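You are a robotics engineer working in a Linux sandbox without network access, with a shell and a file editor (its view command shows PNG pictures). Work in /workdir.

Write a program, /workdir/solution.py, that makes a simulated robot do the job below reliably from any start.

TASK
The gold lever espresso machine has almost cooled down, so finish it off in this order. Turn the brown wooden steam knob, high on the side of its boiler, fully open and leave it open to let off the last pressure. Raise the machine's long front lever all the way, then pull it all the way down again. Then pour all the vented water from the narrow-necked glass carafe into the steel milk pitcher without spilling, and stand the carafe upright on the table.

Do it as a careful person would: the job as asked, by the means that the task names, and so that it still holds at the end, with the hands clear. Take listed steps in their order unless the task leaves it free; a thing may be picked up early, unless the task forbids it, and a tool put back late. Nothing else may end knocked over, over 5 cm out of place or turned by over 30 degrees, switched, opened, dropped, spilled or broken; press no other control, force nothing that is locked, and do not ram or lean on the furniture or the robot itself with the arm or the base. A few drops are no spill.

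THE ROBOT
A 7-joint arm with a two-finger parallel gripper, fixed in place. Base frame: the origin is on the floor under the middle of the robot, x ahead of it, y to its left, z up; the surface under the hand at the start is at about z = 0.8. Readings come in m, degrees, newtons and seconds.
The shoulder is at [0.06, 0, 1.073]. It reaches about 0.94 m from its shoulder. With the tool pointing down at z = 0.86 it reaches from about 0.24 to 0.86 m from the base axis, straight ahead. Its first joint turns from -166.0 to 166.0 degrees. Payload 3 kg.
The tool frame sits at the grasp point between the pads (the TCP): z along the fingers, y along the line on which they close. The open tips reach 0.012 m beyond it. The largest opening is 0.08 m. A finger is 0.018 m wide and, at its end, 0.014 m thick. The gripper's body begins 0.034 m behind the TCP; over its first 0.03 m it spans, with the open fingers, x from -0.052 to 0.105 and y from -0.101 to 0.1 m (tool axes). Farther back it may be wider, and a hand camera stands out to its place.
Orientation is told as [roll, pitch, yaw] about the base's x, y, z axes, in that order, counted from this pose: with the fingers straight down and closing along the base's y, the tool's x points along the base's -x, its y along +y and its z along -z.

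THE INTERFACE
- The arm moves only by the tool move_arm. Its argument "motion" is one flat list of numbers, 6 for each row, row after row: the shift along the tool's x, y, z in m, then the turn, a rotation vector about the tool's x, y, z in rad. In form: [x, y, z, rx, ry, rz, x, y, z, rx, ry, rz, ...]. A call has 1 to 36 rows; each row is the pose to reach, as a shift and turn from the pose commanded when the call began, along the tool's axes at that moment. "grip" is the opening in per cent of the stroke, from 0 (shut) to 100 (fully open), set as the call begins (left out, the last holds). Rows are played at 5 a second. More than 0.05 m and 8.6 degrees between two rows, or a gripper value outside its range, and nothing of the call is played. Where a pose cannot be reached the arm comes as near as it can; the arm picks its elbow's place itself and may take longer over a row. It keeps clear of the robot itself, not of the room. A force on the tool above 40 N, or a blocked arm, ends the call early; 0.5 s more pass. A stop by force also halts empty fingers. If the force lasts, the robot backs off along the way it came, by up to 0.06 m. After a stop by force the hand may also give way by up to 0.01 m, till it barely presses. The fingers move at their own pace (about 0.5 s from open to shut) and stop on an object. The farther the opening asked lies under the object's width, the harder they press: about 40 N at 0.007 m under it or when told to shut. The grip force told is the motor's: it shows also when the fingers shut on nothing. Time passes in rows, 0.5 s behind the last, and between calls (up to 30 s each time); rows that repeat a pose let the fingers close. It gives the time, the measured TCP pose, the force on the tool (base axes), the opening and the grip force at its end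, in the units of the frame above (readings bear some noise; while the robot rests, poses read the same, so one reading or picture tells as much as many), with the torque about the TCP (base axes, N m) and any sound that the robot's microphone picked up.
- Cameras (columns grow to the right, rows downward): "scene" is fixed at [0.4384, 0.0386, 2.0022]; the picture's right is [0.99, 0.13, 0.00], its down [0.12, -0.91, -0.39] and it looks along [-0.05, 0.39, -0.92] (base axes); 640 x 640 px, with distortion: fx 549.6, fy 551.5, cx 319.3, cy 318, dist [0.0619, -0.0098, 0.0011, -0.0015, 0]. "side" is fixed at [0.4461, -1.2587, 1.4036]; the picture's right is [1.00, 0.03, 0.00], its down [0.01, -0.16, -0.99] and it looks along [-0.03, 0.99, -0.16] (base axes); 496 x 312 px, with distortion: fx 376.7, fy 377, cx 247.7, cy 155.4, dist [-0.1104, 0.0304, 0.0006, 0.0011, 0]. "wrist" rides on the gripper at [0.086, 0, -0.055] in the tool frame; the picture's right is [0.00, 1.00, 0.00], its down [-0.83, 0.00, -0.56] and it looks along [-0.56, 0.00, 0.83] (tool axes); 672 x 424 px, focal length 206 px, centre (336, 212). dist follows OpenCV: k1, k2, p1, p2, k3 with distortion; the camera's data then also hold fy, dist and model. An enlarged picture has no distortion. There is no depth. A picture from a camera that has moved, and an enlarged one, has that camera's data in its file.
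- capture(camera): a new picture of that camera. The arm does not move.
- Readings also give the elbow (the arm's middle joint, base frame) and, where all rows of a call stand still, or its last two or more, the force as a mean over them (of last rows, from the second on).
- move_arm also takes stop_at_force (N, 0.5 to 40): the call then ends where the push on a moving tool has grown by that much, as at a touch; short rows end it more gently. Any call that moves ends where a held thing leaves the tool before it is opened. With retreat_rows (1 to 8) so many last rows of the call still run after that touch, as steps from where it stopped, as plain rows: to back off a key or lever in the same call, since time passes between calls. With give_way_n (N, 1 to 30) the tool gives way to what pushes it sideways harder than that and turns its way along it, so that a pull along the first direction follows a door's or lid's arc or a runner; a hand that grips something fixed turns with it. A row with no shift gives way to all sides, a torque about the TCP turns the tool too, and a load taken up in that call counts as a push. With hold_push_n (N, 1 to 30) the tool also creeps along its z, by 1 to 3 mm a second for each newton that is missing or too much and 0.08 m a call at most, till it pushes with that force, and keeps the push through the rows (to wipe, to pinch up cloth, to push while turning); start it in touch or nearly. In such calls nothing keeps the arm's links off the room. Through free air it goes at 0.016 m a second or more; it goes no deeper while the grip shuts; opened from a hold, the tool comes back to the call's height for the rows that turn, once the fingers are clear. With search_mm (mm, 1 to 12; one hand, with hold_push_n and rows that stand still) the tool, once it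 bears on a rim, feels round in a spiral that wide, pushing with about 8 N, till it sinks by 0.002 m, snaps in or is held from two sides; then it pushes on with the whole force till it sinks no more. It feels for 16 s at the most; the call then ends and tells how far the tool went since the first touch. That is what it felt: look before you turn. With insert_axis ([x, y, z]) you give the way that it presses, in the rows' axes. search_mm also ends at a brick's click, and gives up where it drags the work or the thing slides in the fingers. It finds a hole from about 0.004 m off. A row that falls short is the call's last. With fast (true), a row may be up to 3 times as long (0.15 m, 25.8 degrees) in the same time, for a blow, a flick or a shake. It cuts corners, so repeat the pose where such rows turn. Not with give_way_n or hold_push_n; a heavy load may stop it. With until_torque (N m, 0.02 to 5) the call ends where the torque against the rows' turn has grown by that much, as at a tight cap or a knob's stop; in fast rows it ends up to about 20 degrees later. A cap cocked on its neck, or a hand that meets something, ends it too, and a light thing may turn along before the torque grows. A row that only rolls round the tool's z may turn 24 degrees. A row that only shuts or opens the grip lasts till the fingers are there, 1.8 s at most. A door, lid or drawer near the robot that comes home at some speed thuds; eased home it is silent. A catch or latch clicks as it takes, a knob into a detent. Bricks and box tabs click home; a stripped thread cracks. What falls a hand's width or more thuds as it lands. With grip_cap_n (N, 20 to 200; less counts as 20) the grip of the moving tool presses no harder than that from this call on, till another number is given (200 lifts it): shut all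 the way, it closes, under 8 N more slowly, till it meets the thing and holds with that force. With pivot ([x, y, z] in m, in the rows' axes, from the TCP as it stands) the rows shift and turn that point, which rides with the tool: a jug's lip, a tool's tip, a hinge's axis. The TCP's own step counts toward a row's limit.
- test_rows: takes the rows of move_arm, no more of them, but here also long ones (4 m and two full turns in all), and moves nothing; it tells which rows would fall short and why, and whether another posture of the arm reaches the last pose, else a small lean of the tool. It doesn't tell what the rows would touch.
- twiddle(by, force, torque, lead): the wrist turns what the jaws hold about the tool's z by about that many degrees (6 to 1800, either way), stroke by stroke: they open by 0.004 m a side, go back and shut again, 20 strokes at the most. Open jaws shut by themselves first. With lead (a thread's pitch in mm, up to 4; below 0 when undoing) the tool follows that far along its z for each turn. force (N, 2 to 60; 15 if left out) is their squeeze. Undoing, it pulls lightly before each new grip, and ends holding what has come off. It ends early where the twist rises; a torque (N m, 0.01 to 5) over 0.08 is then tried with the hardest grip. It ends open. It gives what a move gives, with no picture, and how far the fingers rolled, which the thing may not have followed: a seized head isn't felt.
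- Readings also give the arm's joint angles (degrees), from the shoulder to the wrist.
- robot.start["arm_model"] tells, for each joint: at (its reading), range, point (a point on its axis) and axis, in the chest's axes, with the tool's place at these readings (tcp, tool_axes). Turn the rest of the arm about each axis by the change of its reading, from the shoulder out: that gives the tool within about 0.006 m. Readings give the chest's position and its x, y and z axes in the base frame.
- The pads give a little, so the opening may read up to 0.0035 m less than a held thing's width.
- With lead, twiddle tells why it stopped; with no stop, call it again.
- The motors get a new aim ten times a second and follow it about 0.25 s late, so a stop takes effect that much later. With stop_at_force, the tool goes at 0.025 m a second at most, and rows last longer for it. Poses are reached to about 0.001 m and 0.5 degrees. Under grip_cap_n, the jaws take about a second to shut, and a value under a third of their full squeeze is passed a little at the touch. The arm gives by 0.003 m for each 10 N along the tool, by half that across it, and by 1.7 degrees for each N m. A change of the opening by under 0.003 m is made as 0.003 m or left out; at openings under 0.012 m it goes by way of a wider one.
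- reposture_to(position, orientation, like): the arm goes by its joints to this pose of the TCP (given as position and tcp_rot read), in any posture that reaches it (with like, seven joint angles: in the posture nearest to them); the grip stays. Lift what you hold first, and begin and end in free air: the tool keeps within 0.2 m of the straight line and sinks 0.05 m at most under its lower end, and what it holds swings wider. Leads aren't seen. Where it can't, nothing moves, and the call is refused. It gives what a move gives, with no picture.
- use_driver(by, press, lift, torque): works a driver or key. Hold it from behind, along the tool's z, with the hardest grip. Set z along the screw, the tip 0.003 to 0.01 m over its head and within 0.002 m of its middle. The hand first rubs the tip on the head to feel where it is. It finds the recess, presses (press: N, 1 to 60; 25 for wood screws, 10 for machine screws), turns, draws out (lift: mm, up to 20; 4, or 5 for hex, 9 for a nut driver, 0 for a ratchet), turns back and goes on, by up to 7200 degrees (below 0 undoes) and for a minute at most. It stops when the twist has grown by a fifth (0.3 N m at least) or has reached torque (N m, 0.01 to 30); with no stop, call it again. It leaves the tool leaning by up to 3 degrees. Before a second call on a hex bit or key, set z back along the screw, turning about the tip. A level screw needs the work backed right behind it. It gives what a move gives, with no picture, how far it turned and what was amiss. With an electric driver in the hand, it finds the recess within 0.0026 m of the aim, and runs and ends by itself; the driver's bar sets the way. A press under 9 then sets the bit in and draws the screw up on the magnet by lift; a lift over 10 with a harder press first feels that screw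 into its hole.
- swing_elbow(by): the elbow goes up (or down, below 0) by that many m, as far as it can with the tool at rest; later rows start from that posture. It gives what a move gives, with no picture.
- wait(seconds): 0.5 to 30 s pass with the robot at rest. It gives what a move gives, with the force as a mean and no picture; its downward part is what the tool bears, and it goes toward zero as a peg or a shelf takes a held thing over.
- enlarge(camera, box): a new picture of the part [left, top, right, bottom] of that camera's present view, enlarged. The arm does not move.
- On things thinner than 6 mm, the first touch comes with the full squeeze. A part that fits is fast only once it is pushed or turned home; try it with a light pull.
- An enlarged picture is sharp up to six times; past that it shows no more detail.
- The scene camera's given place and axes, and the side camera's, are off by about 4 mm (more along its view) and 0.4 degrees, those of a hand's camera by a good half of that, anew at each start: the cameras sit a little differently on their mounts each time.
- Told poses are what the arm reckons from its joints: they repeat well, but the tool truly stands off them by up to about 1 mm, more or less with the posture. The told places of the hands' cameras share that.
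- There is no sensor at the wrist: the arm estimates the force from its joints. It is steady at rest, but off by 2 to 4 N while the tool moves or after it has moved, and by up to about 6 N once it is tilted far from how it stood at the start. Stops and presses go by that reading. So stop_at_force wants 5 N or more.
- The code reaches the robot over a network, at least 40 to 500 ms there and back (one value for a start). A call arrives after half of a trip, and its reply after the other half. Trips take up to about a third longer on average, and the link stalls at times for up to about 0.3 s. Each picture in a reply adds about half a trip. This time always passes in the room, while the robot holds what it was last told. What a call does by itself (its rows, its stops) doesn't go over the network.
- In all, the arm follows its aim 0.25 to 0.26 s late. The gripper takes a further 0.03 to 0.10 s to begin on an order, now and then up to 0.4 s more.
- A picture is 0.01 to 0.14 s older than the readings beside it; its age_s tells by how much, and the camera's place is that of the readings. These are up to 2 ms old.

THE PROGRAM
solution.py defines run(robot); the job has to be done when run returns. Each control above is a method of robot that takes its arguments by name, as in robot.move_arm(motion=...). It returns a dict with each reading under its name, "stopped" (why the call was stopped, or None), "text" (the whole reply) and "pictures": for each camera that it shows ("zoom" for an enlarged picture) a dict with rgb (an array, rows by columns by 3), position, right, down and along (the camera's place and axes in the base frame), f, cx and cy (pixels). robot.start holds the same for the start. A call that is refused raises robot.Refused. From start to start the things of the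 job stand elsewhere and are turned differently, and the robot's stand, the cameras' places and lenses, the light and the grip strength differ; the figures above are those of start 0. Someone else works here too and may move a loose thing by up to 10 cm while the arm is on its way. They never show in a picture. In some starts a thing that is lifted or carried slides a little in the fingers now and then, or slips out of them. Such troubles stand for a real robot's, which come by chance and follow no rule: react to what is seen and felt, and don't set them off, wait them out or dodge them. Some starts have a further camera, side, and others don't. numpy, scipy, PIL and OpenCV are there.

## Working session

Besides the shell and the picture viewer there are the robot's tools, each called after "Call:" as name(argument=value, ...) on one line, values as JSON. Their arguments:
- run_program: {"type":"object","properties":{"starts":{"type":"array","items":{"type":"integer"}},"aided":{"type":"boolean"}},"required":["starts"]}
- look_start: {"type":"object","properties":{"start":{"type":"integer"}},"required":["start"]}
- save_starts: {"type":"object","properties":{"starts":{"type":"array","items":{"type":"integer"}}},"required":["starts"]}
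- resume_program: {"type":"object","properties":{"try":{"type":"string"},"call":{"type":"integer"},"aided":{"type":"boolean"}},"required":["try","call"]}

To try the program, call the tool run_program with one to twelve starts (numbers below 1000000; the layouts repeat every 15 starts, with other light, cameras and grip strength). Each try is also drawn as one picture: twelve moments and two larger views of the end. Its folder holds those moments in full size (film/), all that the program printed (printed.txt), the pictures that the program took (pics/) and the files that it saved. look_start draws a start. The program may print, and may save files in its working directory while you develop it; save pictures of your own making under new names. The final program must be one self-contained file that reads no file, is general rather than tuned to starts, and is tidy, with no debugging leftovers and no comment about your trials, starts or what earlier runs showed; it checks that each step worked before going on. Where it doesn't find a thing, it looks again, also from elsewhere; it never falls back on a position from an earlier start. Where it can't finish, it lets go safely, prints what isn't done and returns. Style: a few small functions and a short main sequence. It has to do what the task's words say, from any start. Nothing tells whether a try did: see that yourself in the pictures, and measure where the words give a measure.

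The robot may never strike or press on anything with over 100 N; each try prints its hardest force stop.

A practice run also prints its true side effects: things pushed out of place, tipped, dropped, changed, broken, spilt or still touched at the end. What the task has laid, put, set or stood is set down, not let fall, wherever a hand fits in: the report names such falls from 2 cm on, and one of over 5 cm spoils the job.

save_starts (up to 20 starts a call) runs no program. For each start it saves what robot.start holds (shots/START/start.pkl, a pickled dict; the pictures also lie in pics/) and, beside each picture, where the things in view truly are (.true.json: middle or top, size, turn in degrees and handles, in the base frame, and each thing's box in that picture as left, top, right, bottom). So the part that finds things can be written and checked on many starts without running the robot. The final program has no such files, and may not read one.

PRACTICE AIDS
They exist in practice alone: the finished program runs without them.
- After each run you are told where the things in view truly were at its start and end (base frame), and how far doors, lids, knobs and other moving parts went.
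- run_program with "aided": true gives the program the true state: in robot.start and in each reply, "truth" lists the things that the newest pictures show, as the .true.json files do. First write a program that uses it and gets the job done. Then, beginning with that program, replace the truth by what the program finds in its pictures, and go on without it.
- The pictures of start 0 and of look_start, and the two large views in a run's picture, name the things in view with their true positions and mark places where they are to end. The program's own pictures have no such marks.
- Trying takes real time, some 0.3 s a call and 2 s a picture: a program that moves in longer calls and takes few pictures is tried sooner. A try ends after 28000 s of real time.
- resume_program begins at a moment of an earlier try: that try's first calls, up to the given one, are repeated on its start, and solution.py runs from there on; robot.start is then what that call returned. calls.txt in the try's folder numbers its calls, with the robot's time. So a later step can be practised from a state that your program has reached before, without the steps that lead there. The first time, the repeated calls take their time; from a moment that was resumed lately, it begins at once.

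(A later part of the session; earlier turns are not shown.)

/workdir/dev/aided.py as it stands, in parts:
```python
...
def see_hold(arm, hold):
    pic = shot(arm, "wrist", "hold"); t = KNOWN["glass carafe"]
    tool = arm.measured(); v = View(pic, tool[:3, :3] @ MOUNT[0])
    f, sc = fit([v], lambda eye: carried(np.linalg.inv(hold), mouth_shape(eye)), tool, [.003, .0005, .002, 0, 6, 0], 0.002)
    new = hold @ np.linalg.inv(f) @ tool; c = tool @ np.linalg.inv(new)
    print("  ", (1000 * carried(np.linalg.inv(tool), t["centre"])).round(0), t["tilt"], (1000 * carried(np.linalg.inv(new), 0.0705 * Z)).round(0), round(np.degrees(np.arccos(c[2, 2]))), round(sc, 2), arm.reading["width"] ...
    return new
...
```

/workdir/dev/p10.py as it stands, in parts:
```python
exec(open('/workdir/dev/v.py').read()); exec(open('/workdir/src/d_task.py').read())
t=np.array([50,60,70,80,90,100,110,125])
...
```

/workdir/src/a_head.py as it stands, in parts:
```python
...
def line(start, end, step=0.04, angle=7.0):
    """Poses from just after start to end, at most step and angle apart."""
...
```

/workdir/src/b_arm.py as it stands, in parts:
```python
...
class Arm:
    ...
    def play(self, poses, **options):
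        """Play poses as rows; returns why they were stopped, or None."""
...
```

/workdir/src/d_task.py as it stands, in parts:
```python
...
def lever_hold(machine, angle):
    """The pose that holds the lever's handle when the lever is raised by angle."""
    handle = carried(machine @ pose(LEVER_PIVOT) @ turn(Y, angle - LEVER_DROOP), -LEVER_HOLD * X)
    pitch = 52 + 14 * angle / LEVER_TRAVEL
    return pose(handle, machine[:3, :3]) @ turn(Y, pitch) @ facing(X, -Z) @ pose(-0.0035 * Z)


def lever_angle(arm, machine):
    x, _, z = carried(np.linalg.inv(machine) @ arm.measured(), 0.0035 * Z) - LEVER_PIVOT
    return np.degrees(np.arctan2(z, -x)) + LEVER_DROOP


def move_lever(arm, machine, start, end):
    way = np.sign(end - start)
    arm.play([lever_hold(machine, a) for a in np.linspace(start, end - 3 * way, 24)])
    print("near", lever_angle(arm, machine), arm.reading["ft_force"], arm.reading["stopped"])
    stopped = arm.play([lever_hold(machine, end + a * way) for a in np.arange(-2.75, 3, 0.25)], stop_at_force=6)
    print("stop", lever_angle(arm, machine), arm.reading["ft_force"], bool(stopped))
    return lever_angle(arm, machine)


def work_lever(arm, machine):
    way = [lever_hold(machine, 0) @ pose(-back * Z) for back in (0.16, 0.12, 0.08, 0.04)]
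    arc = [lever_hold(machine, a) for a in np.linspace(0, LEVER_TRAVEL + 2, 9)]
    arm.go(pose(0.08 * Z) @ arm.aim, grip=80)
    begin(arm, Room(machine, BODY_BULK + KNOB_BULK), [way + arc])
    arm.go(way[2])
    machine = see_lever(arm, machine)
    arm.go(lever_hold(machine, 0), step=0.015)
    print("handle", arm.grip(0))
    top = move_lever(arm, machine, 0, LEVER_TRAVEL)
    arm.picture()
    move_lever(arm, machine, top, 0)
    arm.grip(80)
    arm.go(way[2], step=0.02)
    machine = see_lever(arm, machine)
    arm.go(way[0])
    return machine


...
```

Call:
run_program(starts=[1,2,3,4,5], aided=true)

```text
start 1: the program ran to its end; ended at 218 s after 131 calls; force stops 0; side effects: none; picture: runs/015_start1/film.png
truly, at the start (base frame, m): steam knob middle [0.636, 0.707, 1.028], turned to 0.0 degrees (shut 0.0, open 120.0); brew lever middle [0.337, 0.578, 1.048], turned to -0.0 degrees (shut 0.0, open 62.0); glass carafe middle [0.348, 0.091, 0.871], turned 16.0 degrees; milk pitcher middle [0.587, 0.491, 0.847], turned -56.0 degrees; wooden table top [0.812, 0.176, 0.8], turned -45.0 degrees
truly, at the end (base frame, m): steam knob middle [0.637, 0.707, 1.028], turned to 120.0 degrees (shut 0.0, open 120.0); brew lever middle [0.337, 0.577, 1.048], turned to -0.0 degrees (shut 0.0, open 62.0); glass carafe middle [0.351, 0.09, 0.871], turned 16.0 degrees; milk pitcher middle [0.587, 0.491, 0.847], turned -56.0 degrees; wooden table top [0.812, 0.176, 0.8], turned -45.0 degrees; basket box lid middle [0.562, 0.153, 0.864], turned to -0.0 degrees (shut 0.0, open 150.0); basket box middle [0.562, 0.158, 0.832], turned 177.0 degrees; espresso cup middle [0.339, 0.283, 0.828], turned -135.0 degrees; espresso cup middle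 [0.286, 0.357, 0.828], turned 155.0 degrees
truly, parts that move: steam knob turns from 0 (shut) to 120 (open) degrees: 0 at the start, 0 to 120 on the way, 120 at the end; brew lever turns from 0 (shut) to 62 (open) degrees: -0 at the start, -0 to 62 on the way, -0 at the end; piston rod slides from 0 (shut) to 36 (open) mm: -0 at the start, -0 to 33.5 on the way, -0 at the end; gauge needle turns from 0 (shut) to 270 (open) degrees: 7.5 at the start, 7.5 to 7.5 on the way, 7.5 at the end; steam wand turns from 0 (shut) to 55 (open) degrees: -0 at the start, -0 to -0 on the way, -0 at the end; dial turns from 0 (shut) to 355 (open) degrees: 0 at the start, 0 to 0 on the way, 0 at the end; basket box lid turns from 0 (shut) to 150 (open) degrees: -0 at the start, -0 to -0 on the way, -0 at the end
5 16 23 32 41 50 59 67 77 86 95 105 113 120 120 (0.0393, 24.9, [4.2, 1.7, 1.6], None)
handle 0.0315
near 58.955419861464286 [-2.5, -5.6, -1.8] None
stop 62.622607751078064 [-1.9, -3.4, -2.2] True
near 2.7415254055388214 [-0.9, -1.5, 4.8] None
stop 0.094424926966024 [-0.6, 0.9, 1.5] True
plan 1.8706211144830787 0.19262900245566966 165.0 -60 75 [ 27.  19. -33.  95.  29. 159.  16.] [ 29.  36. -26. 119.  25. 121.  -3.]
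neck 0.0615 24.9 [ 27.  35. -25. 120.  25. 121.  -2.]
   [-35.  -0.   2.] 0 [-36.  -0.   5.] 1 0.63 0.0615
   [-36.  -0.   2.] 1 [-36.  -0.   5.] 0 0.72 0.0615
pour 1.6379413548881625 -60 75
   [-36.   0.   2.] 1 [-36.   0.   5.] 1 0.69 0.0615
   [-36.   0.   2.] 50 [-36.   1.   5.] 50 0.7 0.0615
   [-36.   0.   1.] 58 [-36.   1.   5.] 58 0.68 0.0615
   [-36.  -0.   2.] 66 [-36.   1.   5.] 66 0.69 0.0615
   [-36.   0.   2.] 74 [-36.   1.   5.] 74 0.72 0.0615
   [-36.  -0.   2.] 82 [-36.   1.   4.] 82 0.73 0.0615
   [-36.  -1.   1.] 90 [-36.   0.   4.] 90 0.71 0.0615
   [-35.  -0.   2.] 98 [-36.   1.   4.] 98 0.61 0.0613
   [-36.  -1.   2.] 108 [-37.   1.   6.] 108 0.55 0.0613
   [-36.  -0.   2.] 125 [-37.   1.   5.] 125 0.5 0.0613
   [-36.  -0.   2.] 1 [-35.   1.   6.] 1 0.64 0.0613
   [-35.  -0.   3.] 2 [-35.   0.   4.] 1 0.66 0.0613
stopped in row 17: the force on the tool changed by as much as was asked; the commanded pose now lies on the row's line, as far along as the tool got 0.0006510080410732089
   [-35.  -1.   2.] 1 [-35.  -0.   4.] 0 0.61 0.0613
CARAFE MOVED [0.348 0.091 0.8  ] [0.351 0.09  0.8  ] [0.422, 0.0707, 1.0562]

start 2: the program ran to its end; ended at 209 s after 127 calls; force stops 0; side effects: none; picture: runs/015_start2/film.png
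truly, at the start (base frame, m): steam knob middle [0.636, 0.707, 1.028], turned to 0.0 degrees (shut 0.0, open 120.0); brew lever middle [0.337, 0.578, 1.048], turned to -0.0 degrees (shut 0.0, open 62.0); glass carafe middle [0.351, 0.096, 0.871], turned -45.0 degrees; milk pitcher middle [0.546, 0.45, 0.847], turned -23.0 degrees; wooden table top [0.812, 0.176, 0.8], turned -45.0 degrees
truly, at the end (base frame, m): steam knob middle [0.637, 0.707, 1.028], turned to 120.0 degrees (shut 0.0, open 120.0); brew lever middle [0.338, 0.577, 1.048], turned to 0.1 degrees (shut 0.0, open 62.0); glass carafe middle [0.354, 0.095, 0.871], turned -45.0 degrees; milk pitcher middle [0.546, 0.45, 0.847], turned -23.0 degrees; wooden table top [0.812, 0.176, 0.8], turned -45.0 degrees; basket box lid middle [0.547, 0.138, 0.864], turned to -0.0 degrees (shut 0.0, open 150.0); basket box middle [0.547, 0.143, 0.832], turned 177.0 degrees; espresso cup middle [0.325, 0.269, 0.828], turned -135.0 degrees; espresso cup middle [0.272, 0.343, 0.828], turned 155.0 degrees
truly, parts that move: steam knob turns from 0 (shut) to 120 (open) degrees: 0 at the start, 0 to 120 on the way, 120 at the end; brew lever turns from 0 (shut) to 62 (open) degrees: -0 at the start, -0 to 62 on the way, 0.1 at the end; piston rod slides from 0 (shut) to 36 (open) mm: -0 at the start, -0 to 33.5 on the way, 0 at the end; steam wand turns from 0 (shut) to 55 (open) degrees: -0 at the start, -0 to -0 on the way, -0 at the end; gauge needle turns from 0 (shut) to 270 (open) degrees: 7.8 at the start, 7.5 to 7.8 on the way, 7.5 at the end; dial turns from 0 (shut) to 355 (open) degrees: 0 at the start, 0 to 0 on the way, 0 at the end; basket box lid turns from 0 (shut) to 150 (open) degrees: -0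 at the start, -0 to -0 on the way, -0 at the end
10 21 32 41 52 59 70 77 88 96 108 113 120 120 (0.0394, 22.6, [5.8, 5.5, -1.2], None)
handle 0.0313
near 58.97955848275389 [-1.5, -6.1, -5.6] None
stop 62.3936728433766 [-1.9, -3.6, -6.9] True
near 3.513754518391269 [-0.1, -3.8, 0.7] None
stop 0.16880138368011544 [-1.5, -1.9, -4.3] True
plan 1.8525858110520812 0.19320304467974875 165.0 -60 75 [ 27.  20. -33.  94.  30. 159.  17.] [ 29.  36. -26. 119.  26. 121.  -2.]
neck 0.0618 22.7 [ 28.  36. -24. 119.  25. 121.  -1.]
   [-35.  -0.   2.] 0 [-35.   0.   5.] 0 0.58 0.0618
   [-35.  -0.   3.] 0 [-35.   0.   4.] 0 0.66 0.0618
pour 1.6208792926195232 -60 75
   [-34.  -0.   3.] 1 [-34.   1.   4.] 0 0.6 0.0618
   [-34.   0.   3.] 50 [-35.   1.   5.] 50 0.65 0.0618
   [-35.   0.   3.] 58 [-35.   1.   5.] 58 0.66 0.0618
   [-35.   1.   3.] 66 [-35.   1.   4.] 66 0.63 0.0618
   [-35.   0.   2.] 74 [-36.   1.   5.] 74 0.64 0.0618
   [-35.   1.   3.] 82 [-35.   1.   4.] 82 0.65 0.0618
   [-35.   1.   3.] 90 [-35.   1.   4.] 90 0.62 0.0618
   [-35.  -0.   2.] 98 [-36.   1.   4.] 98 0.63 0.0615
   [-36.   1.   3.] 108 [-35.   1.   2.] 108 0.56 0.0615
   [-35.   1.   3.] 125 [-36.   1.   4.] 125 0.5 0.0615
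   [-35.   0.   2.] 0 [-35.   1.   5.] 1 0.57 0.0615
   [-35.   0.   3.] 2 [-35.   0.   5.] 0 0.62 0.0615
stopped in row 18: the force on the tool changed by as much as was asked; the commanded pose now lies on the row's line, as far along as the tool got 0.0006492212528915742
   [-35.   0.   2.] 1 [-35.  -0.   5.] 0 0.54 0.0615
CARAFE MOVED [0.351 0.096 0.8  ] [0.354 0.095 0.8  ] [0.4241, 0.0766, 1.056]

start 3: the program ran to its end; ended at 210 s after 130 calls; force stops 0; side effects: none; picture: runs/015_start3/film.png
truly, at the start (base frame, m): steam knob middle [0.672, 0.672, 1.028], turned to 0.0 degrees (shut 0.0, open 120.0); brew lever middle [0.373, 0.542, 1.048], turned to -0.0 degrees (shut 0.0, open 62.0); glass carafe middle [0.373, 0.1, 0.871], turned 10.0 degrees; milk pitcher middle [0.688, 0.356, 0.847], turned 106.0 degrees; wooden table top [0.848, 0.141, 0.8], turned -45.0 degrees
truly, at the end (base frame, m): steam knob middle [0.672, 0.672, 1.028], turned to 120.0 degrees (shut 0.0, open 120.0); brew lever middle [0.373, 0.542, 1.048], turned to -0.0 degrees (shut 0.0, open 62.0); glass carafe middle [0.378, 0.096, 0.871], turned 10.0 degrees; milk pitcher middle [0.688, 0.356, 0.847], turned 106.0 degrees; wooden table top [0.848, 0.141, 0.8], turned -45.0 degrees; basket box lid middle [0.595, 0.116, 0.864], turned to -0.0 degrees (shut 0.0, open 150.0); basket box middle [0.595, 0.12, 0.832], turned 177.0 degrees; espresso cup middle [0.373, 0.245, 0.828], turned -135.0 degrees; espresso cup middle [0.32, 0.32, 0.828], turned 155.0 degrees
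truly, parts that move: steam knob turns from 0 (shut) to 120 (open) degrees: 0 at the start, 0 to 120 on the way, 120 at the end; brew lever turns from 0 (shut) to 62 (open) degrees: -0 at the start, -0 to 62 on the way, -0 at the end; piston rod slides from 0 (shut) to 36 (open) mm: -0 at the start, -0 to 33.5 on the way, -0 at the end; gauge needle turns from 0 (shut) to 270 (open) degrees: 7.8 at the start, 7.5 to 7.8 on the way, 7.5 at the end; steam wand turns from 0 (shut) to 55 (open) degrees: -0 at the start, -0 to -0 on the way, -0 at the end; dial turns from 0 (shut) to 355 (open) degrees: 0 at the start, 0 to 0 on the way, 0 at the end; left table drawer slides from 0 (shut) to 280 (open) mm: 0 at the start, 0 to 0 on the way, 0 at the end; basket box lid turns from 0 (shut) to 150 (open) degrees: -0 at the start, -0 to -0 on the way, -0 at the end
5 15 23 34 40 51 59 69 77 87 95 106 114 120 120 (0.0393, 27.0, [3.5, -3.0, -1.2], None)
handle 0.0315
near 58.72419601791976 [-1.6, -8.7, -4.0] None
stop 62.602333587500716 [-2.2, -5.6, 0.6] True
near 3.0884132940852718 [5.8, -5.5, 1.7] None
stop 0.07517467705311365 [4.9, -3.2, 1.4] True
plan 1.9806731321103852 0.20695744151157688 150.0 -60 75 [  6.  15. -17. 100.  43. 151.  34.] [ 10.  33. -13. 120.  33. 117.   8.]
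neck 0.0606 27.2 [ 10.  33. -12. 120.  33. 117.   8.]
   [-35.   0.   3.] 0 [-36.  -0.   8.] 2 0.6 0.0606
   [-36.  -0.   3.] 2 [-37.   0.   7.] 1 0.65 0.0606
pour 1.7446669831155672 -45 75
   [-35.  -0.   2.] 2 [-37.  -0.   7.] 0 0.7 0.0606
   [-36.   0.   3.] 50 [-37.  -0.   7.] 50 0.69 0.0606
   [-36.   0.   2.] 58 [-37.   1.   6.] 58 0.65 0.0606
   [-37.   0.   3.] 66 [-36.   0.   4.] 66 0.66 0.0606
   [-36.   0.   3.] 74 [-36.   0.   5.] 74 0.7 0.0606
   [-36.   0.   2.] 82 [-36.   0.   4.] 82 0.69 0.0606
   [-36.   0.   2.] 90 [-36.   1.   4.] 90 0.61 0.0606
   [-36.  -0.   3.] 98 [-36.   1.   6.] 98 0.6 0.0606
   [-36.  -0.   2.] 108 [-36.   1.   4.] 108 0.58 0.0606
   [-36.  -0.   2.] 124 [-37.   1.   7.] 124 0.55 0.0606
   [-36.   0.   3.] 2 [-37.  -0.   7.] 1 0.68 0.0603
   [-36.  -0.   3.] 2 [-37.  -0.   7.] 0 0.65 0.0603
stopped in row 18: the force on the tool changed by as much as was asked; the commanded pose now lies on the row's line, as far along as the tool got -0.00029067733326360035
   [-36.  -0.   3.] 1 [-37.  -0.   7.] 0 0.62 0.0603
CARAFE MOVED [0.373 0.1   0.8  ] [0.378 0.096 0.8  ] [0.4395, 0.062, 1.0562]

start 4: the program ran to its end; ended at 162 s after 109 calls; force stops 0; side effects: none; picture: runs/015_start4/film.png
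truly, at the start (base frame, m): steam knob middle [0.95, 0.05, 1.028], turned to 0.0 degrees (shut 0.0, open 120.0); brew lever middle [0.647, 0.17, 1.048], turned to -0.0 degrees (shut 0.0, open 62.0); glass carafe middle [0.431, -0.152, 0.871], turned 87.0 degrees; milk pitcher middle [0.602, 0.024, 0.847], turned -168.0 degrees; wooden table top [0.699, -0.45, 0.8], turned -90.0 degrees
truly, at the end (base frame, m): steam knob middle [0.95, 0.05, 1.028], turned to 120.0 degrees (shut 0.0, open 120.0); brew lever middle [0.646, 0.17, 1.06], turned to 3.1 degrees (shut 0.0, open 62.0); glass carafe middle [0.429, -0.154, 0.871], turned 77.0 degrees; milk pitcher middle [0.602, 0.024, 0.847], turned -168.0 degrees; wooden table top [0.699, -0.45, 0.8], turned -90.0 degrees; basket box lid middle [0.501, -0.289, 0.864], turned to -0.0 degrees (shut 0.0, open 150.0); basket box middle [0.504, -0.286, 0.832], turned 132.0 degrees; espresso cup middle [0.435, -0.04, 0.828], turned 180.0 degrees; espresso cup middle [0.45, 0.05, 0.828], turned 110.0 degrees; coffee tamper middle [0.701, -0.492, 0.845], turned -70.0 degrees; bubble wrap middle [0.694, -0.469, 0.803], its own corners [[0.645, -0.372, 0.809], [0.647, -0.567, 0.809], [0.753, -0.57, 0.803], [0.745, -0.371, 0.803]], 100% lying open; tamper cap middle [0.701, -0.492, 0.818], turned -70.0 degrees
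truly, parts that move: steam knob turns from 0 (shut) to 120 (open) degrees: 0 at the start, 0 to 120 on the way, 120 at the end; brew lever turns from 0 (shut) to 62 (open) degrees: -0 at the start, -0 to 62 on the way, 3.1 at the end; piston rod slides from 0 (shut) to 36 (open) mm: -0 at the start, -0 to 33.5 on the way, 1.7 at the end; steam wand turns from 0 (shut) to 55 (open) degrees: -0 at the start, -0 to -0 on the way, -0 at the end; boiler switch turns from 0 (shut) to 50 (open) degrees: -0 at the start, -0 to -0 on the way, -0 at the end; dial turns from 0 (shut) to 355 (open) degrees: 0 at the start, 0 to 0 on the way, 0 at the end; basket box lid turns from 0 (shut) to 150 (open) degrees: -0 at the start, -0 to -0 on the way, -0 at the end
18 36 54 71 89 107 120 120 (0.0391, 43.7, [3.6, -3.1, 2.7], None)
handle 0.0313
near 58.988421732543856 [-7.1, -7.2, -3.1] None
stop 62.43825972197833 [-4.7, -4.7, -3.6] True
near 3.182752439649339 [-8.6, -12.7, 5.7] None
stop 3.1251686587863023 [-3.2, -2.3, -1.5] True
plan 1.8119133033164403 0.23020649960677347 89.99999999999999 0 75 [-30.  15. -28. 103.  60. 142.  46.] [-25.  37. -22. 117.  53. 118.  14.]
neck 0.0611 44.2 [-27.  36. -20. 117.  53. 118.  14.]
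   [-35.   0.   1.] 0 [-35.   1.   4.] 1 0.61 0.0611
   [-35.   0.   2.] 1 [-36.   1.   6.] 1 0.64 0.0611
pour 1.5510517086161926 0 75
   [-36.   0.   1.] 2 [-35.   0.   5.] 0 0.68 0.0611
   [-36.   1.   2.] 50 [-36.   0.   4.] 50 0.67 0.0611
   [-36.   0.   2.] 58 [-36.   1.   4.] 58 0.64 0.0611
   [-35.   1.   2.] 66 [-36.  -0.   4.] 66 0.62 0.0611
   [-36.   0.   2.] 74 [-37.   0.   4.] 74 0.65 0.0611
   [-36.   0.   2.] 82 [-36.   0.   4.] 82 0.62 0.0611
   [-41.  -0.   3.] 89 [-42.   1.   5.] 90 0.71 0.0588
   [-41.  -0.   2.] 98 [-42.   0.   4.] 98 0.7 0.0588
   [-41.  -1.   2.] 107 [-41.   0.   5.] 107 0.69 0.0588
   [-41.  -0.   2.] 124 [-41.   0.   3.] 125 0.71 0.0586
   [-41.   0.   1.] 0 [-41.   0.   4.] 1 0.66 0.0582
   [-42.  -0.  -0.] 1 [-42.   1.   3.] 0 0.67 0.0573
stopped in row 17: the force on the tool changed by as much as was asked; the commanded pose now lies on the row's line, as far along as the tool got 0.0005281525283501454
   [-42.   0.   1.] 1 [-41.   1.   2.] 0 0.65 0.0571

start 5: the program ran to its end; ended at 199 s after 124 calls; force stops 0; side effects: none; picture: runs/015_start5/film.png
truly, at the start (base frame, m): steam knob middle [0.707, 0.636, 1.028], turned to 0.0 degrees (shut 0.0, open 120.0); brew lever middle [0.408, 0.507, 1.048], turned to -0.0 degrees (shut 0.0, open 62.0); glass carafe middle [0.464, 0.106, 0.871], turned 104.0 degrees; milk pitcher middle [0.719, 0.535, 0.847], turned -164.0 degrees; wooden table top [0.883, 0.105, 0.8], turned -45.0 degrees
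truly, at the end (base frame, m): steam knob middle [0.707, 0.636, 1.028], turned to 120.0 degrees (shut 0.0, open 120.0); brew lever middle [0.408, 0.507, 1.048], turned to -0.0 degrees (shut 0.0, open 62.0); glass carafe middle [0.466, 0.103, 0.871], turned 104.0 degrees; milk pitcher middle [0.719, 0.535, 0.847], turned -164.0 degrees; wooden table top [0.883, 0.105, 0.8], turned -45.0 degrees; basket box lid middle [0.682, 0.132, 0.864], turned to -0.0 degrees (shut 0.0, open 150.0); basket box middle [0.682, 0.136, 0.832], turned 177.0 degrees; espresso cup middle [0.46, 0.262, 0.828], turned -135.0 degrees; espresso cup middle [0.407, 0.336, 0.828], turned 155.0 degrees
truly, parts that move: steam knob turns from 0 (shut) to 120 (open) degrees: 0 at the start, 0 to 120 on the way, 120 at the end; brew lever turns from 0 (shut) to 62 (open) degrees: -0 at the start, -0 to 62 on the way, -0 at the end; piston rod slides from 0 (shut) to 36 (open) mm: -0 at the start, -0 to 33.5 on the way, -0 at the end; gauge needle turns from 0 (shut) to 270 (open) degrees: 7.8 at the start, 7.5 to 7.8 on the way, 7.5 at the end; steam wand turns from 0 (shut) to 55 (open) degrees: -0 at the start, -0 to -0 on the way, -0 at the end; dial turns from 0 (shut) to 355 (open) degrees: 0 at the start, 0 to 0 on the way, 0 at the end; boiler switch turns from 0 (shut) to 50 (open) degrees: -0 at the start, -0 to -0 on the way, -0 at the end; basket box lid turns from 0 (shut) to 150 (open) degrees: -0 at the start, -0 to -0 on the way, -0 at the end
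11 21 32 42 53 63 74 84 95 105 114 120 120 (0.039, 33.2, [4.8, -1.7, 1.3], None)
handle 0.0314
near 58.891575395755744 [-2.7, -6.0, -0.5] None
stop 62.436375575136935 [-2.6, -5.1, -0.4] True
near 3.036042079432974 [3.8, -5.0, 2.7] None
stop 0.012739102357159027 [1.5, -0.7, 0.3] True
plan 2.47960130401412 0.2202065171919218 119.99999999999999 -45 75 [-10.  11. -11. 107.  62. 134.  50.] [ -4.  33.  -7. 119.  55. 110.  19.]
neck 0.0595 33.4 [ -5.  33.  -6. 120.  54. 110.  20.]
   [-36.  -0.   2.] 0 [-37.  -1.   5.] 1 0.64 0.0595
   [-36.  -0.   2.] 1 [-38.  -1.   7.] 2 0.71 0.0595
pour 2.281399632517772 -30 75
   [-36.   0.   2.] 2 [-37.  -1.   4.] 2 0.84 0.0595
   [-36.  -0.   2.] 50 [-37.   0.   5.] 49 0.66 0.0595
   [-36.  -0.   2.] 58 [-38.  -0.   7.] 58 0.63 0.0595
   [-36.  -0.   2.] 67 [-37.  -0.   4.] 67 0.76 0.0595
   [-36.  -0.   1.] 74 [-37.   1.   4.] 74 0.75 0.0595
   [-36.   0.   2.] 82 [-37.   1.   3.] 82 0.76 0.0595
   [-36.  -0.   2.] 90 [-36.   1.   3.] 90 0.66 0.0595
   [-36.  -0.   1.] 98 [-37.   1.   3.] 98 0.64 0.0595
   [-36.  -0.   2.] 108 [-38.   1.   6.] 107 0.55 0.0595
   [-37.   0.   2.] 125 [-38.   1.   5.] 125 0.55 0.0595
   [-36.  -0.   1.] 2 [-38.  -0.   5.] 1 0.81 0.0595
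   [-36.   0.   2.] 1 [-37.  -1.   4.] 1 0.7 0.0595
stopped in row 19: the force on the tool changed by as much as was asked; the commanded pose now lies on the row's line, as far along as the tool got -0.000683815867177362
   [-36.  -1.   1.] 1 [-37.  -0.   5.] 0 0.6 0.0595
CARAFE MOVED [0.464 0.106 0.8  ] [0.466 0.103 0.8  ] [0.5028, 0.04, 1.0559]
```

```bash
cd /workdir; python3 - <<'EOF'
s=open('src/d_task.py').read()
a=s.index("def move_lever"); b=s.index("def work_lever")
s=s[:a]+'''def move_lever(arm, machine, start, end):
    way = np.sign(end - start)
    arm.play([lever_hold(machine, a) for a in np.linspace(start, end - 3 * way, 24)])
    for _ in range(4):
        stopped = arm.play(line(arm.aim, lever_hold(machine, end + 3 * way), 0.0013), stop_at_force=6)
        print("stop", round(lever_angle(arm, machine), 2), arm.reading["ft_force"], bool(stopped))
        if (end - lever_angle(arm, machine)) * way < 0.8:
            break
    return lever_angle(arm, machine)


'''+s[b:]
open('src/d_task.py','w').write(s)
s=open('dev/aided.py').read()
s=s.replace('''    print("  ", (1000''','''    if np.linalg.norm(new - hold) > 0.06 or np.linalg.norm(new[:3, 3] - hold[:3, 3]) > 0.003 or sc < 0.5: print("  ", (1000''')
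open('dev/aided.py','w').write(s)
EOF
cat src/a_head.py src/b_arm.py src/c_vision.py src/d_task.py dev/aided.py > solution.py
```

```text
(no output)
```

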